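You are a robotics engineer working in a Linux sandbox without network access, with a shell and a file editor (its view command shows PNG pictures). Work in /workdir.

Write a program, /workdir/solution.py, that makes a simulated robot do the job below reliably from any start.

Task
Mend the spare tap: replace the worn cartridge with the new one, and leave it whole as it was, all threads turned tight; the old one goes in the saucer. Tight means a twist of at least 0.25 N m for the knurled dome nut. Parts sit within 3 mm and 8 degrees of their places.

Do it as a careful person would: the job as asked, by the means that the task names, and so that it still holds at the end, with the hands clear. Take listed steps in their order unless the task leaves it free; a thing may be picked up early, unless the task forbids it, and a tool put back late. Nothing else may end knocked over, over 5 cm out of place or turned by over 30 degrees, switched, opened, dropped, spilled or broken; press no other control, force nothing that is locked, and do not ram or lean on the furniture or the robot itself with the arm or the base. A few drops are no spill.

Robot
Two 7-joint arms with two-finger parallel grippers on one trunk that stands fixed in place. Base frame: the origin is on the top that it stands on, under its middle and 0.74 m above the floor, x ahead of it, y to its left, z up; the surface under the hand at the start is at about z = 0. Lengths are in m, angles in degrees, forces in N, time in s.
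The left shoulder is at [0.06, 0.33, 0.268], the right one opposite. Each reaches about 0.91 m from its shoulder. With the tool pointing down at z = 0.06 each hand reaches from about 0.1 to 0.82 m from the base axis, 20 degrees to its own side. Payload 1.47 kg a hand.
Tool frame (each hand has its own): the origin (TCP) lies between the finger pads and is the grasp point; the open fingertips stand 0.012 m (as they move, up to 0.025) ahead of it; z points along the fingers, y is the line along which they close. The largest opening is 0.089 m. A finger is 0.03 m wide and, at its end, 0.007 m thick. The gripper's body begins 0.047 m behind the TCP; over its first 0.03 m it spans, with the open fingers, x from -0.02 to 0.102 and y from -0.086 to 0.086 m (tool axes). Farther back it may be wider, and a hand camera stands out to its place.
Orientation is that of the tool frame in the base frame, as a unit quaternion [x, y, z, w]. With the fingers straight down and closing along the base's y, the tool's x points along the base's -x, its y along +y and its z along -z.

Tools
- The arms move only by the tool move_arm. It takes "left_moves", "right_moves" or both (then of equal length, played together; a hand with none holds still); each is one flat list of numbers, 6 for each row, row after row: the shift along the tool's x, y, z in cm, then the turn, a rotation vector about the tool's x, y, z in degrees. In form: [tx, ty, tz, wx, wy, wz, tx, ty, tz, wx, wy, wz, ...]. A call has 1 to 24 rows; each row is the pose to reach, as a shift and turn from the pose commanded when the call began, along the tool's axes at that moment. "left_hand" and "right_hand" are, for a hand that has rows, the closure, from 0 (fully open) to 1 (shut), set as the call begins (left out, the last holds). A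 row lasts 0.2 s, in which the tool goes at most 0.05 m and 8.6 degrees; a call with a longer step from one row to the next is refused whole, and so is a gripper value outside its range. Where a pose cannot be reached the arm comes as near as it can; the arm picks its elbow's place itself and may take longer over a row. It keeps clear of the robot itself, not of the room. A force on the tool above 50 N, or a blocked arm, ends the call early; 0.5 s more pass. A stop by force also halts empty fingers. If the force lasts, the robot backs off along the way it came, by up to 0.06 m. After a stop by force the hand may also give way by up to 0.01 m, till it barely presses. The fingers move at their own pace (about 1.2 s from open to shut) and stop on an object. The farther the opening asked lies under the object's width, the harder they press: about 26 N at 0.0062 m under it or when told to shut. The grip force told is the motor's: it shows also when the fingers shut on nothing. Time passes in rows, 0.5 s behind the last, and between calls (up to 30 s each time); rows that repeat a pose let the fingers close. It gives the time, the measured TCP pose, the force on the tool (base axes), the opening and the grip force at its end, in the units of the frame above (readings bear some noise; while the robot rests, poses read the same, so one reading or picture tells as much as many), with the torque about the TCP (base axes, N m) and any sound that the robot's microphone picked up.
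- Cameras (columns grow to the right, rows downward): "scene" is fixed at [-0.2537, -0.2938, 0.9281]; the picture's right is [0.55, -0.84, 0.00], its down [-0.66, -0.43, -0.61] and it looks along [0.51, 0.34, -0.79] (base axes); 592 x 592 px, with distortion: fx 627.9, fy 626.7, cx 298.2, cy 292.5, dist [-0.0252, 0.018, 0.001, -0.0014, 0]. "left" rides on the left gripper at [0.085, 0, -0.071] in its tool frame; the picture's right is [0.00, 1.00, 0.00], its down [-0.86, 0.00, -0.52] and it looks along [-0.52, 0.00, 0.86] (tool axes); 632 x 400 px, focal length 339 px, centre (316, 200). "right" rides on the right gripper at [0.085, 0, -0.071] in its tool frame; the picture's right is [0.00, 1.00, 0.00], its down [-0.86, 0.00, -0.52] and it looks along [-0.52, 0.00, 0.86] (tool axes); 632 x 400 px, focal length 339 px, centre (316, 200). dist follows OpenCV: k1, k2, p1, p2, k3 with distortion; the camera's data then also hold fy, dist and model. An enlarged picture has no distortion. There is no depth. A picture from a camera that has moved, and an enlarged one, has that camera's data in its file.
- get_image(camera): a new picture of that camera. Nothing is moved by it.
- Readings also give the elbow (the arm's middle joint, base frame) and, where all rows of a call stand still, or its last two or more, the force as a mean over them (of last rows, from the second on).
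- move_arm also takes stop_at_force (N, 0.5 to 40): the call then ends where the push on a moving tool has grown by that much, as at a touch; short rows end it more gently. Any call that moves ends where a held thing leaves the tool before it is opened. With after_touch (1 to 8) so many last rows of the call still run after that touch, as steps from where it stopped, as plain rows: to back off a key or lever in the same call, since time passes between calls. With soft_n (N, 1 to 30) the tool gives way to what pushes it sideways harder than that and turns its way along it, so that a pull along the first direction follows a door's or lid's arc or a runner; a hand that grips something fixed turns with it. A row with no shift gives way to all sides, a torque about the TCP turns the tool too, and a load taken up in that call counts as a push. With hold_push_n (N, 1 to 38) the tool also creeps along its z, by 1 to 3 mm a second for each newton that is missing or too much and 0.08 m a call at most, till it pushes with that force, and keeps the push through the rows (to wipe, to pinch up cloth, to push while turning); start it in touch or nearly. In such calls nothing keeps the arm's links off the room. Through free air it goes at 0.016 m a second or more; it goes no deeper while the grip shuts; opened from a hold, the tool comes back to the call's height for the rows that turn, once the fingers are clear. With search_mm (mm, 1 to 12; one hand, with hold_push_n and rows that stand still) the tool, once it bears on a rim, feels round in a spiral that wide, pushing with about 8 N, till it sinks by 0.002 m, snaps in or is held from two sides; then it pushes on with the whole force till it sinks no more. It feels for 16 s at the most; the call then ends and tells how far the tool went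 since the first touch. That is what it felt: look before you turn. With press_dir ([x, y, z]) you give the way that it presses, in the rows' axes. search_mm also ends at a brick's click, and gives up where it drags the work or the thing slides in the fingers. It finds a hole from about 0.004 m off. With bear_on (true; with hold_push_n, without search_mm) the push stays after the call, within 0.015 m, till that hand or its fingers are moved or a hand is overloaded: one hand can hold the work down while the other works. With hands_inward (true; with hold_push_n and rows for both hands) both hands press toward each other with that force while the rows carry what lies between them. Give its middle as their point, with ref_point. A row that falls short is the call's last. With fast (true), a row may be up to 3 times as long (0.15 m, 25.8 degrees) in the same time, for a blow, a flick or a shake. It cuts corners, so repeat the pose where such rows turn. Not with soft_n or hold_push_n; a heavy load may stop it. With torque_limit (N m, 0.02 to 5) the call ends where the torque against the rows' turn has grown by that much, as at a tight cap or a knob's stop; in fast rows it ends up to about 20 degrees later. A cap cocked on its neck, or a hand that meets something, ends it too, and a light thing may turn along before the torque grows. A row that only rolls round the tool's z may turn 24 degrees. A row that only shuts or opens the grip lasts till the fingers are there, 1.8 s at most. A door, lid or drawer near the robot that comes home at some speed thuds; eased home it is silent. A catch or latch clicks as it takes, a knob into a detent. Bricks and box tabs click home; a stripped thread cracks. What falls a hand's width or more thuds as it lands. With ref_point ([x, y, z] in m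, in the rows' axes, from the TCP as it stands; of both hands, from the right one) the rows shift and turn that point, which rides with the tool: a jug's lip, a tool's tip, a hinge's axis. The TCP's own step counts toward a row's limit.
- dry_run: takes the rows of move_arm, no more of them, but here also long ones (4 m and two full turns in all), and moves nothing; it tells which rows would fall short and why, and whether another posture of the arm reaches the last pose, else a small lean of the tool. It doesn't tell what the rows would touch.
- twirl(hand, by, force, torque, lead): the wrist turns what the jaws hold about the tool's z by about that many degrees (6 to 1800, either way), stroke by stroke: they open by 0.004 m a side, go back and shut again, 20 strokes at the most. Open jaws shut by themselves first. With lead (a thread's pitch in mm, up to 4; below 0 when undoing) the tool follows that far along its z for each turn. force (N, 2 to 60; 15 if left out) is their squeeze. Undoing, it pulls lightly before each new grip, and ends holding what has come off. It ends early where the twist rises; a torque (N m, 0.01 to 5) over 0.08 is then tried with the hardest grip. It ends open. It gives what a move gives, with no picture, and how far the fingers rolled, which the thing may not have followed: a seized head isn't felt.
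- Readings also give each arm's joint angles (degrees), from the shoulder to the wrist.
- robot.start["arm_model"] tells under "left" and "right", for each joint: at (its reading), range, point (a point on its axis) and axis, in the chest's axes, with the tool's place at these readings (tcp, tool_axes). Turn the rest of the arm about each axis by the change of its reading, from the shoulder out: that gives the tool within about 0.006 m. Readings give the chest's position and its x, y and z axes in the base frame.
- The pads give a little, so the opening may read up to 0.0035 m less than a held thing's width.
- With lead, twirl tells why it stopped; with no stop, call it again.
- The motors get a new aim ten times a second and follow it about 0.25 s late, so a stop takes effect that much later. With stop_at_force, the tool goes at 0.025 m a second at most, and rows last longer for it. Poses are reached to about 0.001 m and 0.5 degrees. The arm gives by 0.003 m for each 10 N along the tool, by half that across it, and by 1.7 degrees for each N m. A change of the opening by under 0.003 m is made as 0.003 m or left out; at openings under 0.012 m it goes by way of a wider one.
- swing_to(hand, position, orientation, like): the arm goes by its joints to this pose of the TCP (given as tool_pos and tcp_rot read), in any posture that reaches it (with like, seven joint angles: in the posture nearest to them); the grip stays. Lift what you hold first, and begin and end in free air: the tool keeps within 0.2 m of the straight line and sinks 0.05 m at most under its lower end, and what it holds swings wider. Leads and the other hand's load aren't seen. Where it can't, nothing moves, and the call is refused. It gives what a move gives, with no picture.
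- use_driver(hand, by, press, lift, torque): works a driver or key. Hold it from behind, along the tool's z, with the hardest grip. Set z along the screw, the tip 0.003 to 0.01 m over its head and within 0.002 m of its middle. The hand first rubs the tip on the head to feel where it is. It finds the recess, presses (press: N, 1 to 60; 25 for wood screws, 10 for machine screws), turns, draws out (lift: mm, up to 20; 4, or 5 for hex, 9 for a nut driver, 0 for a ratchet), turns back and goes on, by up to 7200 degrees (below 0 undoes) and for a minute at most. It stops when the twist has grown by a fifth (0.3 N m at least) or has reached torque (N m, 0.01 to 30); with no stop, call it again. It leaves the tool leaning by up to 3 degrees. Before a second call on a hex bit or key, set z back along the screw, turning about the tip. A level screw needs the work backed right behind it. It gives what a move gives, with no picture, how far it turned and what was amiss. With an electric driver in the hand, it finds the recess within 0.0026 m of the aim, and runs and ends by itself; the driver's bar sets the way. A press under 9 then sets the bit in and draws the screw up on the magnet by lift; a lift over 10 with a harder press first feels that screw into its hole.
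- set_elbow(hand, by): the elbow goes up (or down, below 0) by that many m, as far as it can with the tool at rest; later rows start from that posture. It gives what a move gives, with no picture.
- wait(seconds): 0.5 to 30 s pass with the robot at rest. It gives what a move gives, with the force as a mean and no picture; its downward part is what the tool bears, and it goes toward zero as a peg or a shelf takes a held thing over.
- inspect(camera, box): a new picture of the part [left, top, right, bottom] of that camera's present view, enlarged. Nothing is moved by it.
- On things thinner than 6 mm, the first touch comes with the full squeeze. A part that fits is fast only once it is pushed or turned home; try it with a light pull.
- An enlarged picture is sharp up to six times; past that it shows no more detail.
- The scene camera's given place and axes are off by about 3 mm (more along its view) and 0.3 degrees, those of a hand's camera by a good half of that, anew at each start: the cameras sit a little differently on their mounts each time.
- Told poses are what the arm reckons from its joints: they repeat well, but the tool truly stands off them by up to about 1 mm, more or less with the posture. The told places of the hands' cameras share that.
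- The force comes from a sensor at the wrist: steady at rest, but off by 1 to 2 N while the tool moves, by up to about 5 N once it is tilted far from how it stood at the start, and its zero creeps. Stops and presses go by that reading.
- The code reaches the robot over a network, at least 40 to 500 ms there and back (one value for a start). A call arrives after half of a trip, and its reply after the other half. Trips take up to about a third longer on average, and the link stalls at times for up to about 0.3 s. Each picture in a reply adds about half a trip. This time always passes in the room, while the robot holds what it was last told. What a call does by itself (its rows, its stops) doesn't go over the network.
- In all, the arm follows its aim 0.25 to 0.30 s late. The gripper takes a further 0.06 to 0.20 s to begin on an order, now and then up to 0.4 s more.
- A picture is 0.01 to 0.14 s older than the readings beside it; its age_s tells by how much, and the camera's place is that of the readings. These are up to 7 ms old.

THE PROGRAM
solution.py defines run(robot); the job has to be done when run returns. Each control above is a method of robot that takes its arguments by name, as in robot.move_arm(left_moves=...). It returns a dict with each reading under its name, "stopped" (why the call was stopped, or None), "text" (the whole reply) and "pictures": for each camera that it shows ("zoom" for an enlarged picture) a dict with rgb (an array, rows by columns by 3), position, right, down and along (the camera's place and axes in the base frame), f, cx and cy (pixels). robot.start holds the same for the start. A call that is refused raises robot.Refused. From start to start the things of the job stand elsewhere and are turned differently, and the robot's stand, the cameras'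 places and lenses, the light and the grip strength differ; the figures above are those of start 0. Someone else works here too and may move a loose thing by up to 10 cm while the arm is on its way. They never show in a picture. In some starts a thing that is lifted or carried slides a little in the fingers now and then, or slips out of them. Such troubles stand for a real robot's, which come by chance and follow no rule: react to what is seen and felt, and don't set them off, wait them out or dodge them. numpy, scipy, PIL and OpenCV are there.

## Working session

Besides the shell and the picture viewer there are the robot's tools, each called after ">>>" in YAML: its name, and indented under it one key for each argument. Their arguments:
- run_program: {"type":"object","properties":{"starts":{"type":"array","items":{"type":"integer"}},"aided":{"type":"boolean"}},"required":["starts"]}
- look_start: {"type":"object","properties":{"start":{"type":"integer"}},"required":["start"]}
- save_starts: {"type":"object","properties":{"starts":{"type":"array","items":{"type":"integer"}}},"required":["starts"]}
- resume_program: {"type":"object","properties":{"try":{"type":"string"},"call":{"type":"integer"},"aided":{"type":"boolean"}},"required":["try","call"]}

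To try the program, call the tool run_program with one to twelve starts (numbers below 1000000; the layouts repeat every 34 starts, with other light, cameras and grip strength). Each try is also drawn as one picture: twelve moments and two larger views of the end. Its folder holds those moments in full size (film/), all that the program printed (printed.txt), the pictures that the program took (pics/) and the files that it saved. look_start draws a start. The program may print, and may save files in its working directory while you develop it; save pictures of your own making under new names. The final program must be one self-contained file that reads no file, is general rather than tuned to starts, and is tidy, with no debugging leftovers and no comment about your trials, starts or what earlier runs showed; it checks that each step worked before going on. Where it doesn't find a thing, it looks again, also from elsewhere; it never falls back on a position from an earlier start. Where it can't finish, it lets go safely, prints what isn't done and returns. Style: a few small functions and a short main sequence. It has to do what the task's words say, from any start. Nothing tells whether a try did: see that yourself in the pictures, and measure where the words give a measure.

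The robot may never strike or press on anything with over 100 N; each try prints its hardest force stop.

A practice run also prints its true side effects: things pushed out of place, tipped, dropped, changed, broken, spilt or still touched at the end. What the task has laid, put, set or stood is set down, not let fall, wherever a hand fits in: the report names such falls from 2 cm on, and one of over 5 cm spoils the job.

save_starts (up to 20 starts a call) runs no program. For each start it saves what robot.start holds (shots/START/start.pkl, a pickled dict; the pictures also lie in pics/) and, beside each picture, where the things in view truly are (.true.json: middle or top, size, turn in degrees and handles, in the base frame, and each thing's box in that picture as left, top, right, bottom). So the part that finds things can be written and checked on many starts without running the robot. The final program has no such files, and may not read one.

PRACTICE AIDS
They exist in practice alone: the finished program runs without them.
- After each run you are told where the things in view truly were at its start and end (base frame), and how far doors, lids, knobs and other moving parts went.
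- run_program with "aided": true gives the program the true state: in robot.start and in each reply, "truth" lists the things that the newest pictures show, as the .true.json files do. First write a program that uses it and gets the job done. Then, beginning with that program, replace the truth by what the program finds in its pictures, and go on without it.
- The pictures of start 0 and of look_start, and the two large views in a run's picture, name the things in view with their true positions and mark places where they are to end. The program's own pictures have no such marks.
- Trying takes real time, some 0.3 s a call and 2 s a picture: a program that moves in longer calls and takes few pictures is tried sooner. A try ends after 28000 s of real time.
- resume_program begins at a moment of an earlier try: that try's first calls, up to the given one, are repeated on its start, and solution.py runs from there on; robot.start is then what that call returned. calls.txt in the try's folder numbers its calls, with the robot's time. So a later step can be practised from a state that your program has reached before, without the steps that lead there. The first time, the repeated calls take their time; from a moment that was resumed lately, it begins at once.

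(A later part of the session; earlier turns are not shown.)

View /tmp/ends031.png

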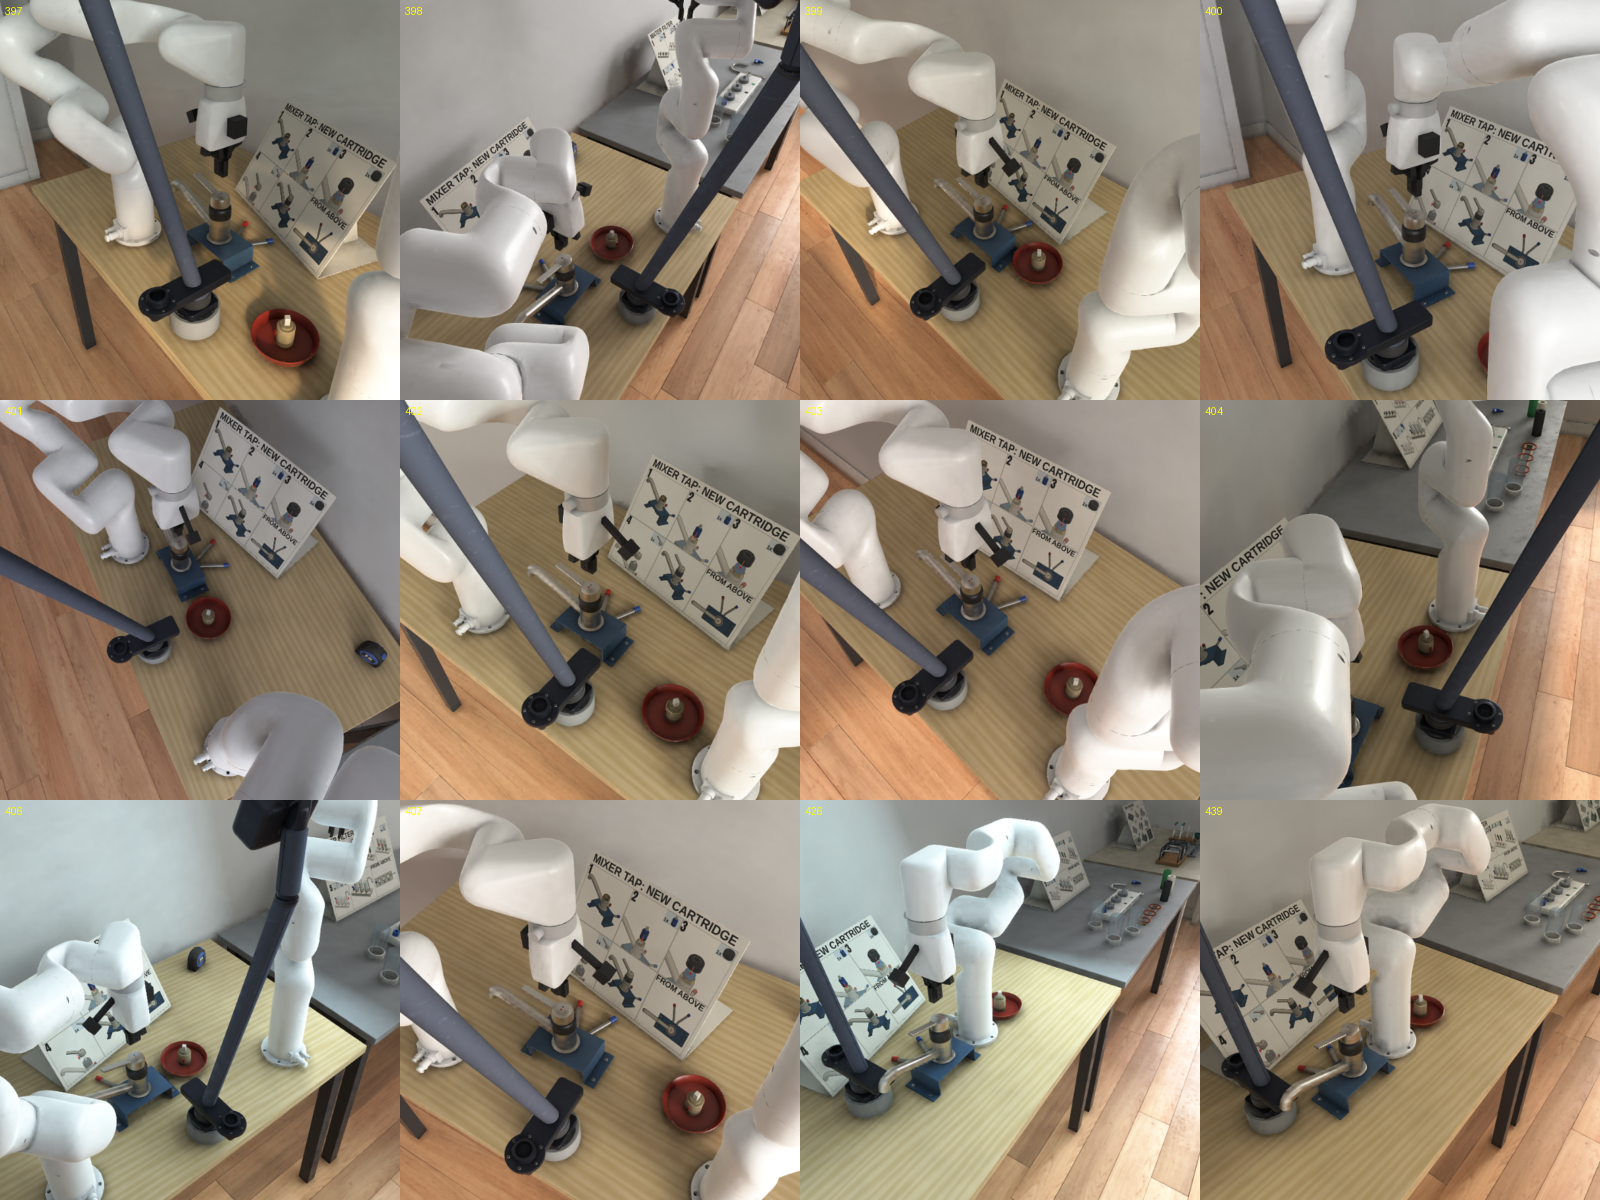

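View /workdir/runs/031_start407/film.png

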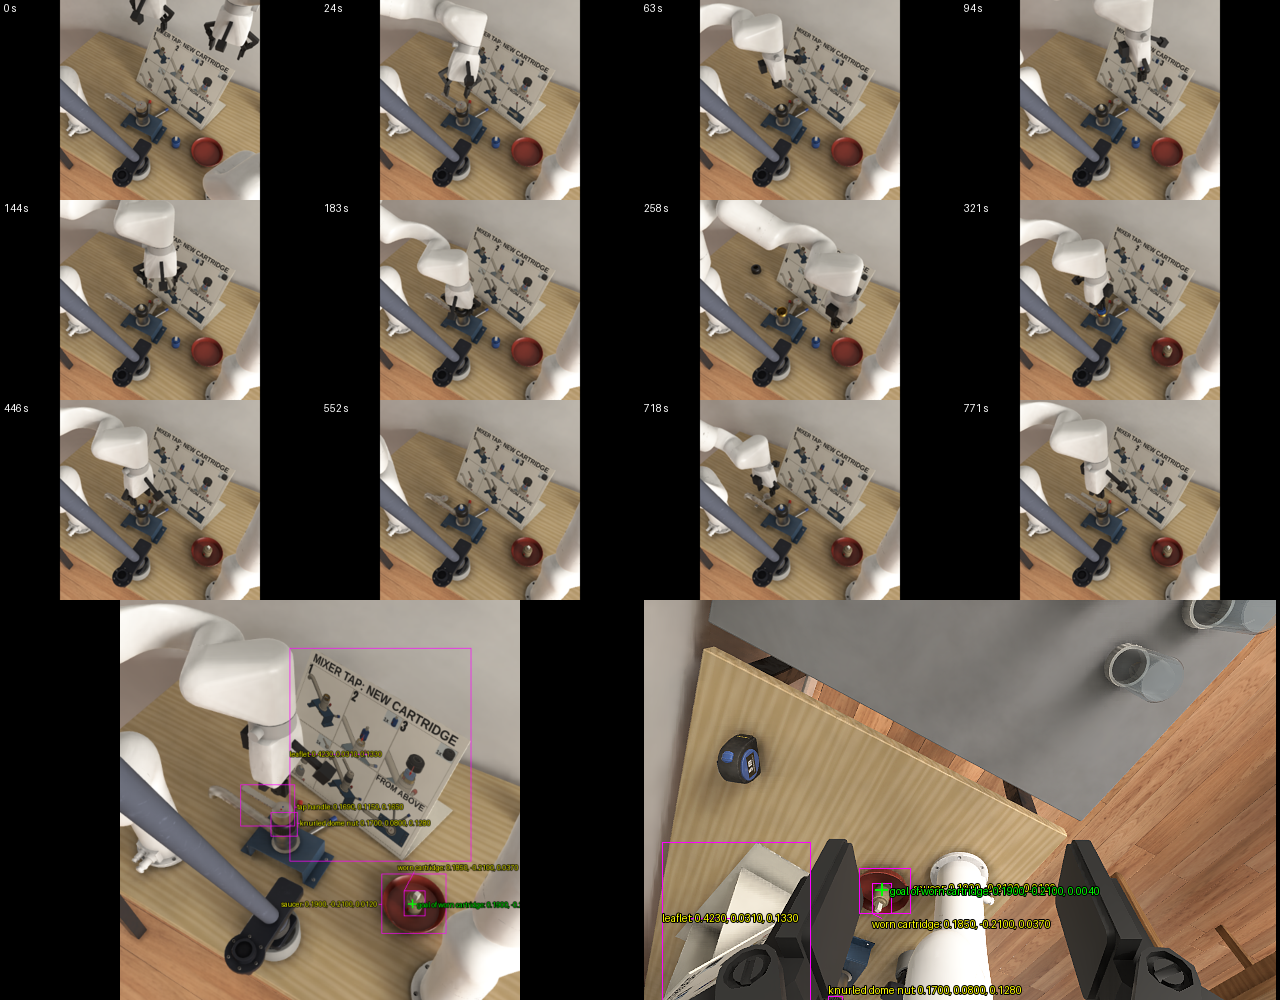

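>>> run_program:
  starts: [408,409,410,411,412,413,414,415,416,417,423,460]
  aided: false

```text
start 408: the program ran to its end; ended at 372 s after 242 calls; force stops 0; side effects: none; picture: runs/032_start408/film.png
truly, at the start (base frame, m): new cartridge middle [0.238, -0.064, 0.033], turned 96.0 degrees; knurled dome nut middle [0.17, 0.08, 0.128], turned -90.0 degrees; tap handle middle [0.17, 0.115, 0.165], turned -90.0 degrees; leaflet middle [0.439, 0.171, 0.133], turned -95.0 degrees
truly, at the end (base frame, m): knurled dome nut middle [0.17, 0.08, 0.128], turned -158.0 degrees; tap handle middle [0.17, 0.115, 0.165], turned -90.0 degrees; worn cartridge middle [0.189, -0.209, 0.037], turned -93.0 degrees; scrap tray top [0.19, -0.21, 0.004], turned -90.0 degrees; leaflet middle [0.439, 0.171, 0.133], turned -95.0 degrees; saucer middle [0.19, -0.21, 0.012], turned -90.0 degrees
The tap is mended.

start 409: the program ran to its end; ended at 402 s after 250 calls; force stops 0; side effects: none; picture: runs/032_start409/film.png
truly, at the start (base frame, m): new cartridge middle [0.048, 0.129, 0.033], turned 2.0 degrees; knurled dome nut middle [0.17, 0.08, 0.128], turned -90.0 degrees; tap handle middle [0.17, 0.115, 0.165], turned -90.0 degrees; scrap tray top [0.166, -0.138, 0.004], turned 97.0 degrees; leaflet middle [0.437, 0.176, 0.133], turned -81.0 degrees
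truly, at the end (base frame, m): knurled dome nut middle [0.17, 0.08, 0.128], turned 33.0 degrees; tap handle middle [0.17, 0.115, 0.165], turned -91.0 degrees; worn cartridge middle [0.166, -0.137, 0.037], turned -138.0 degrees; scrap tray top [0.166, -0.138, 0.004], turned 97.0 degrees; leaflet middle [0.437, 0.176, 0.133], turned -81.0 degrees; saucer middle [0.166, -0.138, 0.012], turned 97.0 degrees
The tap is mended.

start 410: the program ran to its end; ended at 374 s after 240 calls; force stops 0; side effects: none; picture: runs/032_start410/film.png
truly, at the start (base frame, m): new cartridge middle [0.075, -0.079, 0.033], turned 18.0 degrees; knurled dome nut middle [0.17, 0.18, 0.128], turned -90.0 degrees; tap handle middle [0.17, 0.215, 0.165], turned -90.0 degrees; scrap tray top [0.19, -0.11, 0.004], turned -90.0 degrees; leaflet middle [0.421, 0.204, 0.133], turned -85.0 degrees; tape measure middle [0.52, -0.29, 0.033], turned -70.0 degrees
truly, at the end (base frame, m): knurled dome nut middle [0.17, 0.18, 0.128], turned 6.0 degrees; tap handle middle [0.17, 0.215, 0.165], turned -91.0 degrees; worn cartridge middle [0.187, -0.11, 0.037], turned -135.0 degrees; scrap tray top [0.19, -0.11, 0.004], turned -90.0 degrees; leaflet middle [0.421, 0.204, 0.133], turned -85.0 degrees; saucer middle [0.19, -0.11, 0.012], turned -90.0 degrees
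The tap is mended.

start 411: the program ran to its end; ended at 440 s after 267 calls; force stops 0; side effects: none; picture: runs/032_start411/film.png
truly, at the start (base frame, m): new cartridge middle [0.036, -0.101, 0.033], turned -124.0 degrees; knurled dome nut middle [0.17, 0.13, 0.128], turned -90.0 degrees; tap handle middle [0.17, 0.165, 0.165], turned -90.0 degrees; scrap tray top [0.19, -0.021, 0.004], turned -46.0 degrees; leaflet middle [0.455, 0.174, 0.133], turned -90.0 degrees
truly, at the end (base frame, m): knurled dome nut middle [0.17, 0.13, 0.128], turned -136.0 degrees; tap handle middle [0.169, 0.165, 0.165], turned -89.0 degrees; worn cartridge middle [0.188, -0.022, 0.037], turned -63.0 degrees; scrap tray top [0.19, -0.021, 0.004], turned -46.0 degrees; saucer middle [0.19, -0.021, 0.012], turned -46.0 degrees; leaflet middle [0.455, 0.174, 0.133], turned -90.0 degrees
Trying to fit the new cartridge: the new cartridge is not where it should be.
The tap is mended.

start 412: the program ran to its end; ended at 364 s after 235 calls; force stops 0; side effects: none; picture: runs/032_start412/film.png
truly, at the start (base frame, m): new cartridge middle [0.091, -0.04, 0.033], turned 103.0 degrees; knurled dome nut middle [0.17, 0.08, 0.128], turned -90.0 degrees; tap handle middle [0.17, 0.115, 0.165], turned -90.0 degrees; leaflet middle [0.466, 0.194, 0.133], turned -90.0 degrees
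truly, at the end (base frame, m): knurled dome nut middle [0.17, 0.08, 0.128], turned -63.0 degrees; tap handle middle [0.17, 0.115, 0.165], turned -90.0 degrees; worn cartridge middle [0.186, -0.21, 0.037], turned -90.0 degrees; scrap tray top [0.19, -0.21, 0.004], turned -90.0 degrees; leaflet middle [0.466, 0.194, 0.133], turned -90.0 degrees; saucer middle [0.19, -0.21, 0.012], turned -90.0 degrees
The tap is mended.

start 413: the program ran to its end; ended at 480 s after 312 calls; force stops 0; side effects: none; picture: runs/032_start413/film.png
truly, at the start (base frame, m): new cartridge middle [0.014, -0.1, 0.033], turned 91.0 degrees; knurled dome nut middle [0.17, 0.08, 0.128], turned -90.0 degrees; tap handle middle [0.17, 0.115, 0.165], turned -90.0 degrees; scrap tray top [0.19, -0.21, 0.004], turned -90.0 degrees; leaflet middle [0.456, -0.005, 0.133], turned -100.0 degrees; saucer middle [0.19, -0.21, 0.012], turned -90.0 degrees; tape measure middle [0.52, -0.39, 0.033], turned -70.0 degrees
truly, at the end (base frame, m): knurled dome nut middle [0.17, 0.08, 0.128], turned -15.0 degrees; tap handle middle [0.17, 0.115, 0.165], turned -90.0 degrees; worn cartridge middle [0.189, -0.213, 0.037], turned -66.0 degrees; scrap tray top [0.19, -0.21, 0.004], turned -90.0 degrees; leaflet middle [0.456, -0.005, 0.133], turned -100.0 degrees; saucer middle [0.19, -0.21, 0.012], turned -90.0 degrees
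Trying to put the worn cartridge in the saucer: the worn cartridge is not where it should be.
Trying to fit the new cartridge: the new cartridge is not where it should be.
Trying to press the handle on: the handle is not where it should be.
The tap is mended.

start 414: the program ran to its end; ended at 436 s after 242 calls; force stops 0; side effects: none; picture: runs/032_start414/film.png
truly, at the start (base frame, m): new cartridge middle [0.127, -0.074, 0.033], turned 130.0 degrees; knurled dome nut middle [0.17, 0.08, 0.128], turned -90.0 degrees; tap handle middle [0.17, 0.115, 0.165], turned -90.0 degrees; scrap tray top [0.19, -0.21, 0.004], turned -90.0 degrees; leaflet middle [0.428, 0.035, 0.133], turned -85.0 degrees
truly, at the end (base frame, m): knurled dome nut middle [0.17, 0.08, 0.128], turned 32.0 degrees; tap handle middle [0.17, 0.115, 0.165], turned -90.0 degrees; worn cartridge middle [0.19, -0.209, 0.037], turned -84.0 degrees; scrap tray top [0.19, -0.21, 0.004], turned -90.0 degrees; leaflet middle [0.428, 0.035, 0.133], turned -85.0 degrees; saucer middle [0.19, -0.21, 0.012], turned -90.0 degrees
The tap is mended.

start 415: the program ran to its end; ended at 388 s after 234 calls; force stops 0; side effects: none; picture: runs/032_start415/film.png
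truly, at the start (base frame, m): new cartridge middle [0.111, -0.04, 0.033], turned 46.0 degrees; knurled dome nut middle [0.17, 0.08, 0.128], turned -90.0 degrees; tap handle middle [0.17, 0.115, 0.165], turned -90.0 degrees; scrap tray top [0.19, -0.21, 0.004], turned -90.0 degrees; leaflet middle [0.481, 0.131, 0.133], turned -96.0 degrees
truly, at the end (base frame, m): knurled dome nut middle [0.17, 0.08, 0.128], turned 70.0 degrees; tap handle middle [0.17, 0.115, 0.165], turned -90.0 degrees; worn cartridge middle [0.187, -0.211, 0.037], turned -137.0 degrees; scrap tray top [0.19, -0.21, 0.004], turned -90.0 degrees; leaflet middle [0.481, 0.131, 0.133], turned -96.0 degrees; saucer middle [0.19, -0.21, 0.012], turned -90.0 degrees
The tap is mended.

start 416: the program ran to its end; ended at 417 s after 261 calls; force stops 0; side effects: none; picture: runs/032_start416/film.png
truly, at the start (base frame, m): new cartridge middle [0.039, 0.094, 0.033], turned -101.0 degrees; knurled dome nut middle [0.17, 0.13, 0.128], turned -90.0 degrees; tap handle middle [0.17, 0.165, 0.165], turned -90.0 degrees; scrap tray top [0.19, -0.16, 0.004], turned -90.0 degrees; leaflet middle [0.429, 0.096, 0.133], turned -100.0 degrees
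truly, at the end (base frame, m): knurled dome nut middle [0.17, 0.13, 0.128], turned 19.0 degrees; tap handle middle [0.17, 0.165, 0.165], turned -90.0 degrees; worn cartridge middle [0.187, -0.163, 0.037], turned -90.0 degrees; scrap tray top [0.19, -0.16, 0.004], turned -90.0 degrees; leaflet middle [0.429, 0.096, 0.133], turned -100.0 degrees; saucer middle [0.19, -0.16, 0.012], turned -90.0 degrees
Trying to fit the new cartridge: the new cartridge is not where it should be.
The tap is mended.

start 417: the program ran to its end; ended at 639 s after 383 calls; force stops 0; side effects: none; picture: runs/032_start417/film.png
truly, at the start (base frame, m): new cartridge middle [0.005, -0.125, 0.033], turned -60.0 degrees; knurled dome nut middle [0.17, -0.02, 0.128], turned -90.0 degrees; tap handle middle [0.17, 0.015, 0.165], turned -90.0 degrees; leaflet middle [0.464, -0.054, 0.133], turned -100.0 degrees
truly, at the end (base frame, m): knurled dome nut middle [0.17, -0.02, 0.128], turned -1.0 degrees; tap handle middle [0.17, 0.015, 0.165], turned -90.0 degrees; worn cartridge middle [0.177, -0.194, 0.037], turned -116.0 degrees; scrap tray top [0.178, -0.196, 0.004], turned 79.0 degrees; saucer middle [0.178, -0.196, 0.012], turned 79.0 degrees; leaflet middle [0.467, -0.054, 0.133], turned -100.0 degrees
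Trying to take off the handle: the handle is not where it should be.
The tap is mended.

start 423: the program ran to its end; ended at 452 s after 231 calls; force stops 0; side effects: none; picture: runs/032_start423/film.png
truly, at the start (base frame, m): new cartridge middle [0.29, 0.127, 0.033], turned 101.0 degrees; knurled dome nut middle [0.13, 0.02, 0.128], turned 90.0 degrees; tap handle middle [0.13, -0.015, 0.165], turned 90.0 degrees; scrap tray top [0.241, 0.292, 0.004], turned -139.0 degrees; saucer middle [0.241, 0.292, 0.012], turned -139.0 degrees
truly, at the end (base frame, m): knurled dome nut middle [0.13, 0.02, 0.128], turned -150.0 degrees; tap handle middle [0.13, -0.015, 0.165], turned 91.0 degrees; worn cartridge middle [0.241, 0.291, 0.037], turned 79.0 degrees; scrap tray top [0.241, 0.292, 0.004], turned -139.0 degrees; leaflet middle [-0.173, 0.002, 0.133], turned 93.0 degrees; saucer middle [0.241, 0.292, 0.012], turned -139.0 degrees
The tap is mended.

start 460: the program did not end by itself; ended at 33430 s after 22913 calls; force stops 0; side effects: none; picture: runs/032_start460/film.png
truly, at the start (base frame, m): new cartridge middle [0.245, 0.303, 0.033], turned -146.0 degrees; knurled dome nut middle [0.08, 0.17, 0.128], turned 90.0 degrees; tap handle middle [0.08, 0.135, 0.165], turned 90.0 degrees; scrap tray top [0.06, 0.46, 0.004], turned 90.0 degrees
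truly, at the end (base frame, m): new cartridge middle [0.082, 0.17, 0.13], turned 92.0 degrees; knurled dome nut middle [0.08, 0.17, 0.13], turned 112.0 degrees; tap handle middle [0.22, -0.023, 0.021], turned 83.0 degrees; worn cartridge middle [0.052, 0.456, 0.037], turned -106.0 degrees; scrap tray top [0.06, 0.46, 0.004], turned 90.0 degrees; leaflet middle [-0.215, 0.143, 0.133], turned 101.0 degrees; saucer middle [0.06, 0.46, 0.012], turned 90.0 degrees
Trying to take off the handle: the handle is not where it should be.
Trying to take off the nut: the nut does not come up.
```

```bash
cd /workdir && cat runs/032_start460/printed.txt && awk '{print $1,$2,$4}' runs/032_start460/calls.txt | awk 'BEGIN{p=""}{if($3!=p){if(p!="")print s,t,p,"x"n; s=$1;t=$2;n=0;p=$3} n++}END{print s,t,p,"x"n}' | tail -45; echo; sed -n '300,345p' runs/032_start460/calls.txt | tr '\n' ';'; echo; tail -5 runs/032_start460/calls.txt; ls runs/032_start460/film runs/032_start460/pics | tail -40
```

```text
Trying to take off the handle: the handle is not where it should be.
Trying to take off the nut: the nut does not come up.
224 441.5 swing_to x3
227 449.6 move_arm x1
228 452.3 swing_to x3
231 457.9 dry_run x1
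232 459.3 move_arm x4
236 468.8 swing_to x11
247 484.0 dry_run x1
248 484.4 get_image x1
249 485.1 inspect x2
251 487.5 move_arm x5
256 497.4 get_image x1
257 498.1 inspect x1
258 498.8 get_image x1
259 499.5 inspect x1
260 502.0 move_arm x1
261 504.7 swing_to x1
262 505.1 dry_run x1
263 505.6 get_image x1
264 506.2 inspect x1
265 511.3 swing_to x3
268 521.2 dry_run x1
269 521.6 get_image x1
270 522.2 inspect x1
271 524.8 swing_to x3
274 530.3 dry_run x1
275 530.7 get_image x1
276 531.3 inspect x1
277 536.9 swing_to x1
278 538.9 move_arm x1
279 541.9 swing_to x4
283 550.5 dry_run x1
284 550.9 get_image x1
285 551.5 inspect x1
286 553.2 move_arm x4
290 564.5 swing_to x6
296 576.9 dry_run x1
297 578.1 move_arm x12
309 622.6 swing_to x1
310 623.0 dry_run x1
311 623.4 get_image x1
312 624.1 inspect x1
313 625.7 move_arm x4
317 637.9 swing_to x6
323 645.9 dry_run x1
324 647.1 move_arm x22585

300 602.0 s move_arm;301 604.0 s move_arm;302 606.0 s move_arm;303 607.7 s move_arm;304 609.2 s move_arm;305 613.3 s move_arm;306 615.9 s move_arm;307 617.6 s move_arm;308 619.9 s move_arm;309 622.6 s swing_to;310 623.0 s dry_run;311 623.4 s get_image;312 624.1 s inspect;313 625.7 s move_arm;314 628.7 s move_arm;315 631.0 s move_arm;316 635.1 s move_arm;317 637.9 s swing_to;318 639.2 s swing_to;319 640.6 s swing_to;320 642.0 s swing_to;321 643.8 s swing_to;322 645.5 s swing_to;323 645.9 s dry_run;324 647.1 s move_arm;325 649.4 s move_arm;326 654.7 s move_arm;327 656.3 s move_arm;328 657.5 s move_arm;329 658.6 s move_arm;330 661.0 s move_arm;331 663.5 s move_arm;332 665.4 s move_arm;333 667.8 s move_arm;334 669.0 s move_arm;335 670.1 s move_arm;336 672.4 s move_arm;337 674.9 s move_arm;338 676.9 s move_arm;339 679.3 s move_arm;340 680.5 s move_arm;341 681.6 s move_arm;342 683.9 s move_arm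;343 686.4 s move_arm;344 688.4 s move_arm;345 690.8 s move_arm;
22904 33422.4 s move_arm
22905 33423.5 s move_arm
22906 33425.8 s move_arm
22907 33427.0 s move_arm
22908 33429.4 s move_arm
239_zoom.json
239_zoom.png
243_right.json
243_right.png
244_zoom.json
244_zoom.png
292_left.json
292_left.png
293_zoom.json
293_zoom.png
294_zoom.json
294_zoom.png
300_left.json
300_left.png
301_zoom.json
301_zoom.png
302_left.json
302_left.png
303_zoom.json
303_zoom.png
307_left.json
307_left.png
308_zoom.json
308_zoom.png
315_left.json
315_left.png
316_zoom.json
316_zoom.png
321_left.json
321_left.png
322_zoom.json
322_zoom.png
331_right.json
331_right.png
332_zoom.json
332_zoom.png
360_right.json
360_right.png
361_zoom.json
361_zoom.png
```

View /workdir/runs/032_start460/film.png

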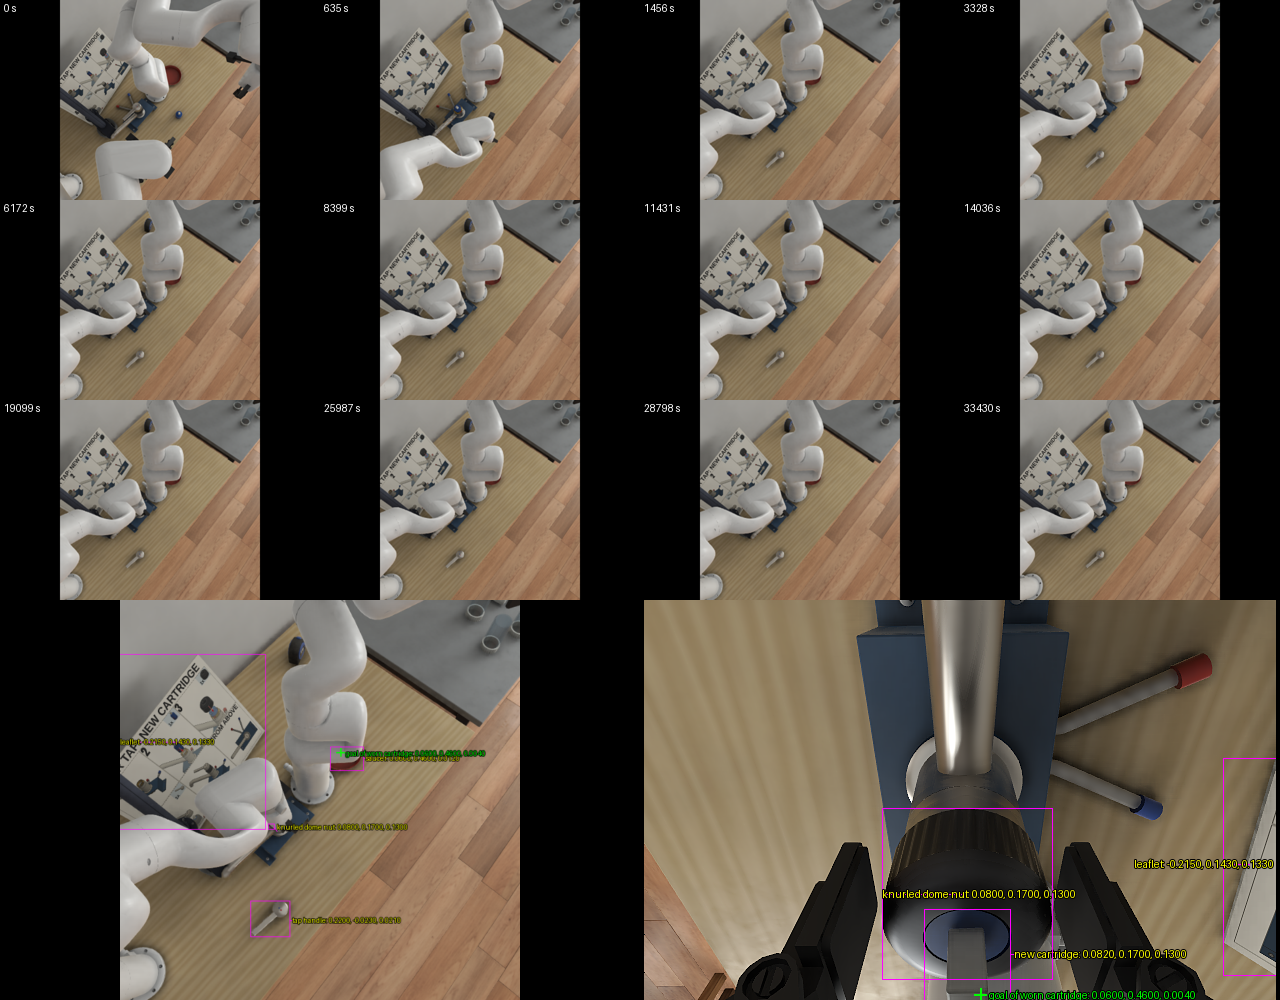

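```bash
cd /workdir && python3 - <<'E'
import numpy as np
rows=[l.split() for l in open('runs/032_start460/calls.txt') if l[0].isdigit()]
n=np.array([int(r[0]) for r in rows]); t=np.array([float(r[1]) for r in rows])
d=np.r_[0,np.diff(t)]
for a,b in ((324,420),(1000,1024),(22880,22908)):
    print(' '.join(f"{k}:{x:.1f}" for k,x in zip(n,d) if a<=k<=b)); print()
print(' '.join(f"{r[0]}:{r[3][:4]}:{x:.1f}" for r,x in zip(rows,d) if 95<=int(r[0])<=225))
E
cat dev/aid.py
```

```text
324:1.2 325:2.3 326:5.3 327:1.6 328:1.2 329:1.1 330:2.4 331:2.5 332:1.9 333:2.4 334:1.2 335:1.1 336:2.3 337:2.5 338:2.0 339:2.4 340:1.2 341:1.1 342:2.3 343:2.5 344:2.0 345:2.4 346:1.1 347:1.2 348:2.3 349:2.5 350:2.0 351:2.3 352:1.2 353:1.1 354:2.3 355:2.5 356:2.0 357:1.2 358:1.2 359:1.1 360:2.3 361:1.2 362:2.0 363:1.1 364:1.2 365:1.1 366:2.4 367:1.1 368:2.0 369:1.2 370:1.2 371:1.1 372:2.3 373:1.2 374:2.0 375:1.2 376:1.2 377:1.2 378:2.4 379:1.1 380:2.0 381:1.2 382:1.1 383:1.2 384:2.3 385:1.2 386:1.9 387:1.2 388:1.5 389:1.1 390:2.3 391:1.2 392:2.0 393:1.2 394:1.1 395:1.2 396:2.3 397:1.1 398:2.2 399:1.2 400:1.2 401:1.1 402:2.4 403:1.1 404:2.0 405:1.2 406:1.1 407:1.2 408:2.3 409:1.1 410:2.0 411:1.2 412:1.2 413:1.1 414:2.3 415:1.2 416:1.9 417:1.2 418:1.2 419:1.1 420:2.3

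1000:1.2 1001:1.3 1002:2.1 1003:1.2 1004:1.3 1005:1.2 1006:1.2 1007:1.1 1008:2.3 1009:1.2 1010:1.6 1011:1.2 1012:1.1 1013:1.2 1014:2.3 1015:1.1 1016:2.0 1017:1.2 1018:1.2 1019:1.1 1020:2.3 1021:1.2 1022:2.0 1023:1.2 1024:1.1

22880:1.1 22881:1.2 22882:2.3 22883:1.2 22884:1.5 22885:1.2 22886:1.2 22887:1.1 22888:2.4 22889:1.1 22890:1.6 22891:1.2 22892:1.1 22893:1.2 22894:2.3 22895:1.2 22896:1.5 22897:1.2 22898:1.1 22899:1.2 22900:2.3 22901:1.1 22902:1.6 22903:1.2 22904:1.2 22905:1.1 22906:2.3 22907:1.2 22908:2.4

95:swin:3.0 96:swin:3.7 97:swin:8.7 98:dry_:0.4 99:get_:0.4 100:insp:0.7 101:move:6.2 102:swin:1.9 103:dry_:0.4 104:get_:0.4 105:insp:0.7 106:move:2.6 107:move:3.0 108:move:1.7 109:move:4.2 110:swin:3.3 111:swin:1.3 112:swin:2.1 113:swin:2.2 114:swin:3.2 115:dry_:0.4 116:move:1.2 117:move:3.6 118:move:2.0 119:move:1.6 120:move:1.9 121:move:2.5 122:swin:3.0 123:dry_:0.4 124:get_:0.4 125:insp:0.6 126:swin:3.8 127:dry_:0.4 128:get_:0.4 129:insp:0.6 130:swin:4.4 131:dry_:0.4 132:get_:0.4 133:insp:0.7 134:move:3.9 135:swin:2.5 136:dry_:0.4 137:move:1.4 138:move:3.0 139:move:2.3 140:move:1.6 141:move:1.5 142:move:1.1 143:move:2.3 144:move:2.4 145:move:2.0 146:move:2.3 147:move:1.2 148:move:2.1 149:move:2.3 150:move:2.0 151:move:2.6 152:move:1.1 153:move:2.3 154:move:2.4 155:move:1.9 156:move:2.4 157:move:1.2 158:move:2.3 159:move:2.3 160:move:2.0 161:move:2.4 162:move:1.2 163:move:2.4 164:move:2.3 165:move:2.0 166:move:2.4 167:move:1.2 168:move:2.3 169:move:2.4 170:move:1.5 171:move:2.4 172:move:1.2 173:move:2.3 174:move:2.3 175:move:1.6 176:move:1.1 177:move:1.6 178:move:2.4 179:move:1.1 180:move:2.2 181:move:2.4 182:move:1.5 183:move:2.2 184:move:3.7 185:move:2.4 186:move:1.5 187:move:1.6 188:move:1.6 189:move:1.7 190:swin:1.9 191:dry_:0.4 192:get_:0.4 193:insp:0.6 194:swin:2.3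 195:swin:2.2 196:swin:2.1 197:dry_:0.4 198:get_:0.5 199:insp:0.6 200:swin:2.2 201:swin:4.7 202:dry_:0.4 203:get_:0.4 204:insp:0.6 205:move:3.1 206:swin:2.1 207:dry_:0.4 208:move:1.3 209:move:3.0 210:move:2.3 211:move:1.6 212:move:3.7 213:swin:3.8 214:swin:1.4 215:swin:1.4 216:swin:1.3 217:swin:1.3 218:dry_:0.4 219:move:1.2 220:move:3.6 221:move:2.5 222:move:1.5 223:move:2.0 224:swin:4.9 225:swin:3.2
# ---- dev only
import pickle, time, traceback
np.set_printoptions(precision=4, suppress=True, linewidth=200)
LOG, TEXT = [], []
TRUE_NAMES = {"handle": "tap handle", "nut": "knurled dome nut", "saucer": "scrap tray"}
def note(*a):
    TEXT.append(' '.join(str(x) for x in a))
_call = Bench.call
class Overtime(Exception): pass
T0 = [0]
def logged_call(self, control, **kw):
    if time.time() - T0[0] > 1320: raise Overtime()
    t = time.process_time()
    try:
        r = _call(self, control, **kw)
    except Blocked as e:
        LOG.append(dict(control=control, kw=kw, refused=str(e))); note(len(LOG), control, 'REFUSED', e); raise
    e = {k: v for k, v in self.state.items() if k not in ('pictures', 'arm_model')}
    e['pics'] = {c: {k: v for k, v in p.items() if k != 'rgb'} for c, p in (r.get('pictures') or {}).items()}
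    e.update(control=control, kw=kw, places={k: v.copy() for k, v in self.places.items()}, tag=TAG[0],
             holds={a.side: (a.holds, a.grip) for a in self.arms}, mounts={k: v.copy() for k, v in self.mounts.items()})
    LOG.append(e)
    SEEN.update({t['name']: t for t in r.get('truth') or []})
    side = kw.get('hand') or ('left' if 'left_moves' in kw else 'right' if 'right_moves' in kw else None)
    extra = ' | '.join(l for l in r['text'].split('\n') if l and not l.startswith(('left_', 'right_', 'chest', 'time', 'left joints', 'right joints', 'stopped in')))
    if side and control != 'dry_run':
        a = [a for a in self.arms if a.side == side][0]
        opts = {k: v for k, v in kw.items() if not k.endswith('moves') and k not in ('hand', 'position', 'orientation', 'like')}
        note(len(LOG), '%.1f' % r['time_s'], control, side[0], opts or '', 'p', a['tool_pos'], 'yaw %.1f' % yaw_of(a.pose), 'F', a['wrist_force'], 'Tz', a['torque'][2], 'o', a['opening'], 'g', a['grip_force'],
             'q', a['joint angles'].round().astype(int), ('STOP ' + str(r['stopped'])[:90]) if r['stopped'] else '', extra[:300])
    else:
        note(len(LOG), control, kw.get('camera', ''), TAG[0], extra[:260] if control == 'dry_run' else '')
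    return r
Bench.call = logged_call
TAG = ['']
_route = Arm.route
def logged_route(self, goal):
    if time.time() - T0[0] > 1320: raise Overtime()
    t = time.process_time()
    try:
        way = _route(self, goal)
    except Blocked:
        note('  route FAILED', self.side, np.degrees(self.q).round(), np.degrees(goal).round(), self.room(np.array([self.q, goal]), self.hand()).round(3).tolist(), '%.1f s' % (time.process_time() - t)); raise
    note('  route', self.side, len(way), 'legs; room', self.room(np.array([self.q, goal]), self.hand()).round(3).tolist(), '%.1f s' % (time.process_time() - t))
    return way
Arm.route = logged_route
def true_place(bench, name):
    for t in bench.state.get('truth') or []:
        if t['name'] == TRUE_NAMES.get(name, name) or t['name'] == name:
            return place_of(name, t)
def place_of(name, t):
    if name == 'saucer':
        c = t.get('top') or t['centre']; return standing(c[0], c[1], 0, 0)
    yaw = t['yaw'] + (180 if name == 'handle' else -90 if 'cartridge' in name else 0)
    off = 0.035 if name == 'handle' else 0.0015 if 'cartridge' in name else 0
    return standing(t['centre'][0], t['centre'][1], t['foot_top_z'][0], yaw) @ frame((-off, 0, 0))
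def tagged(fn):
    def inner(*a, **k):
        old = TAG[0]; TAG[0] = fn.__name__ + ':' + next((x for x in a[1:] if isinstance(x, str) and x in PARTS), '')
        note('##', TAG[0])
        try: return fn(*a, **k)
        except Trouble as e: note('## trouble', e); raise
        finally: TAG[0] = old
    inner.__name__ = fn.__name__
    return inner
for _n in 'survey calibrate take_hold lift carry_over put_aside insert move_aside stand_up fetch unscrew screw_down press_on search examine clear_hands find_the_things take_off_the_handle take_off_the_nut put_the_worn_cartridge_in_the_saucer fit_the_new_cartridge screw_the_nut_on_tight press_the_handle_on'.split():
    if _n in globals(): globals()[_n] = tagged(globals()[_n])
SEEN = {}
CENTRE = {'nut': (0, 0, .0145), 'handle': (.035, 0, .021), 'worn cartridge': (0, 0, .0325), 'new cartridge': (0.0015, 0, .0325), 'saucer': (0, 0, .012)}
def compare(name, pose):
    t = SEEN.get(TRUE_NAMES.get(name, name))
    if pose is None: return 'None true %s' % (t and (t.get('centre') or t.get('top'), t.get('tilt')),)
    out = '%s tilt %.0f yaw %.0f' % (pose[:3, 3].round(3), tilt_of(pose), yaw_of(pose))
    if t: out += ' err %s true tilt %s yaw %.0f' % (((apply(pose, CENTRE[name]) - (t.get('centre') or t['top'])) * 1000).round(1), t.get('tilt'), (yaw_of(place_of(name, t))))
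    return out
_measure = measure
def measure(bench, camera, view, name, place):
    pose = _measure(bench, camera, view, name, place); note('   measured', name, compare(name, pose)); return pose
_examine = examine
def examine(bench, name, point):
    t = time.process_time(); s, pose = _examine(bench, name, point); note('   examined', name, point.round(2), '%.2f' % s, compare(name, pose), '%.0f s' % (time.process_time() - t)); return s, pose
_locate = locate
def locate(views, name, *a, **k):
    r = _locate(views, name, *a, **k); note('     locate', name, len(views), ' '.join('%.2f@%.2f,%.2f/%.0f' % (s, p[0, 3], p[1, 3], tilt_of(p)) for s, p in r[:4] if p is not None)); return r
_press_on, _screw_down = press_on, screw_down
def press_on(*a):
    r = _press_on(*a); note('   top ', r); return r
def screw_down(*a):
    r = _screw_down(*a); note('   turns', r); return r
_take_hold = take_hold
def take_hold(arm, name, **k):
    place = arm.bench.places[name]
    _take_hold(arm, name, **k)
    if k.get('rough'): note('   gripped ', name, 'w', arm.width, 'o', arm['opening'], 'lean %.0f' % (180 - tilt_of(arm.pose)), 'at', apply(arm.grip, (0, 0, .015)).round(3), 'ways', [(round(c), round(tilt_of(p))) for c, p in ways_down(name, arm.grip, arm.width)[:2]])
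_set_tap = set_tap
def set_tap(bench, handle):
    _set_tap(bench, handle); note('   tap', bench.places['tap'][:3, 3], round(yaw_of(handle), 2), {k: v[:3, 3] * 1000 for k, v in bench.mounts.items()})
_spots = Bench.free_spots
def logged_spots(self, arms):
    spots = [s for _, s in zip(range(12), _spots(self, arms))]
    im = np.zeros(self.bare.shape + (3,), np.uint8); im[self.low] = (90, 60, 40); im[self.bare] = (120, 200, 220); im[self.open == 0] = (0, 0, 120)
    im[self.beside(np.vstack([self.things(), MAST] + [a.chain.column for a in self.arms])) < 0] = (255, 255, 255)
    im = cv2.resize(im, None, fx=4, fy=4, interpolation=cv2.INTER_NEAREST)
    for k, (p, m) in enumerate(spots):
        cv2.putText(im, str(k), (int((p[1] + 0.7) * 400) - 3, int((p[0] + 0.3) * 400) + 6), 0, 0.4, (255, 0, 0), 1)
    cv2.imwrite('map_%03d.png' % len(LOG), im); note('   spots', [(p[:2].round(2).tolist(), round(float(m), 3)) for p, m in spots])
    return iter(spots)
Bench.free_spots = logged_spots
_run = run
def run(robot):
    T0[0] = time.time(); LOG.clear(); TEXT.clear(); t = time.process_time()
    try:
        _run(robot)
    except Exception:
        note(traceback.format_exc()); print(traceback.format_exc()[-200:])
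    pickle.dump(dict(log=LOG, start={k: v for k, v in robot.start.items() if k != 'pictures'}), open('log.pkl', 'wb'))
    open('log.txt', 'w').write('\n'.join(TEXT))
    print('calls', len(LOG), 'sim', [e for e in LOG if 'time_s' in e][-1]['time_s'] if LOG else 0, 'cpu %.0f' % (time.process_time() - t))
```

```bash
cd /workdir && cp solution.py dev/v5/solution_clean.py && cat > solution.py <<'E'
import pickle
def run(robot):
    s = {k: v for k, v in robot.start.items() if k != "pictures"}
    pickle.dump(s, open("state.pkl", "wb"))
    print(sorted(s))
    print(s["text"])
E
grep -h "^calls" runs/02[6-9]_*/printed.txt | sort -k4 -n | tail -6
```

```text
calls 328 sim 538.3 cpu 28
calls 352 sim 572.2 cpu 28
calls 392 sim 588.4 cpu 41
calls 431 sim 739.1 cpu 65
calls 405 sim 766.6 cpu 42
calls 442 sim 784.7 cpu 54
```

>>> resume_program:
  try: "032_start460"
  call: 356

```text
start 460: the program ran to its end; ended at 706 s after 0 calls; force stops 0; side effects: none; picture: runs/033_start460/film.png
truly, at the start (base frame, m): new cartridge middle [0.245, 0.303, 0.033], turned -146.0 degrees; knurled dome nut middle [0.08, 0.17, 0.128], turned 90.0 degrees; tap handle middle [0.08, 0.135, 0.165], turned 90.0 degrees; scrap tray top [0.06, 0.46, 0.004], turned 90.0 degrees
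truly, at the end (base frame, m): new cartridge middle [0.081, 0.17, 0.13], turned 93.0 degrees; knurled dome nut middle [0.08, 0.17, 0.13], turned 109.0 degrees; tap handle middle [0.219, -0.023, 0.021], turned 81.0 degrees; leaflet middle [-0.215, 0.143, 0.133], turned 101.0 degrees; saucer middle [0.06, 0.46, 0.012], turned 90.0 degrees
['arm_model', 'chest axes', 'chest position', 'left_elbow', 'left_grip_force', 'left_joint angles', 'left_mean force', 'left_opening', 'left_tcp_rot', 'left_tool_pos', 'left_torque', 'left_wrist_force', "right joints allow a turn about the tool's z of", 'right_elbow', 'right_grip_force', 'right_joint angles', 'right_mean force', 'right_opening', 'right_tcp_rot', 'right_tool_pos', 'right_torque', 'right_wrist_force', 'stopped', 'text', 'time_s']
time_s: 705.8
left_tool_pos: [0.2799, 0.7104, 0.4775]
left_tcp_rot: [0.866, 0.501, -0.002, 0.001]
left_wrist_force: [0.4, -0.3, 0.1]
left_mean force: [0.29, -0.06, 0.19]
left_torque: [0.02, 0.07, -0.01]
left_opening: 0.0888
left_grip_force: 0.1
left_joint angles: [-134.9, 1.4, 76.4, 74.6, -1.4, 105.4, 1.2]
left_elbow: [0.0831, 0.38, 0.561]
right_tool_pos: [0.0795, 0.1713, 0.141]
right_tcp_rot: [0.737, -0.676, -0.002, -0.002]
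right_wrist_force: [1.0, 0.3, -0.4]
right_mean force: [0.82, 0.14, -0.49]
right_torque: [-0.04, 0.15, 0.0]
right_opening: 0.0651
right_grip_force: 0.0
right_joint angles: [97.9, 11.8, -10.7, 117.7, 2.9, 50.4, 170.7]
right_elbow: [0.0539, -0.2189, 0.544]
right joints allow a turn about the tool's z of: [10.0, -160.0]
chest position: [-0.0, -0.0, 0.268]
chest axes: [[1.0, 0.0, 0.0], [0.0, 1.0, 0.0], [0.0, 0.0, 1.0]]
```

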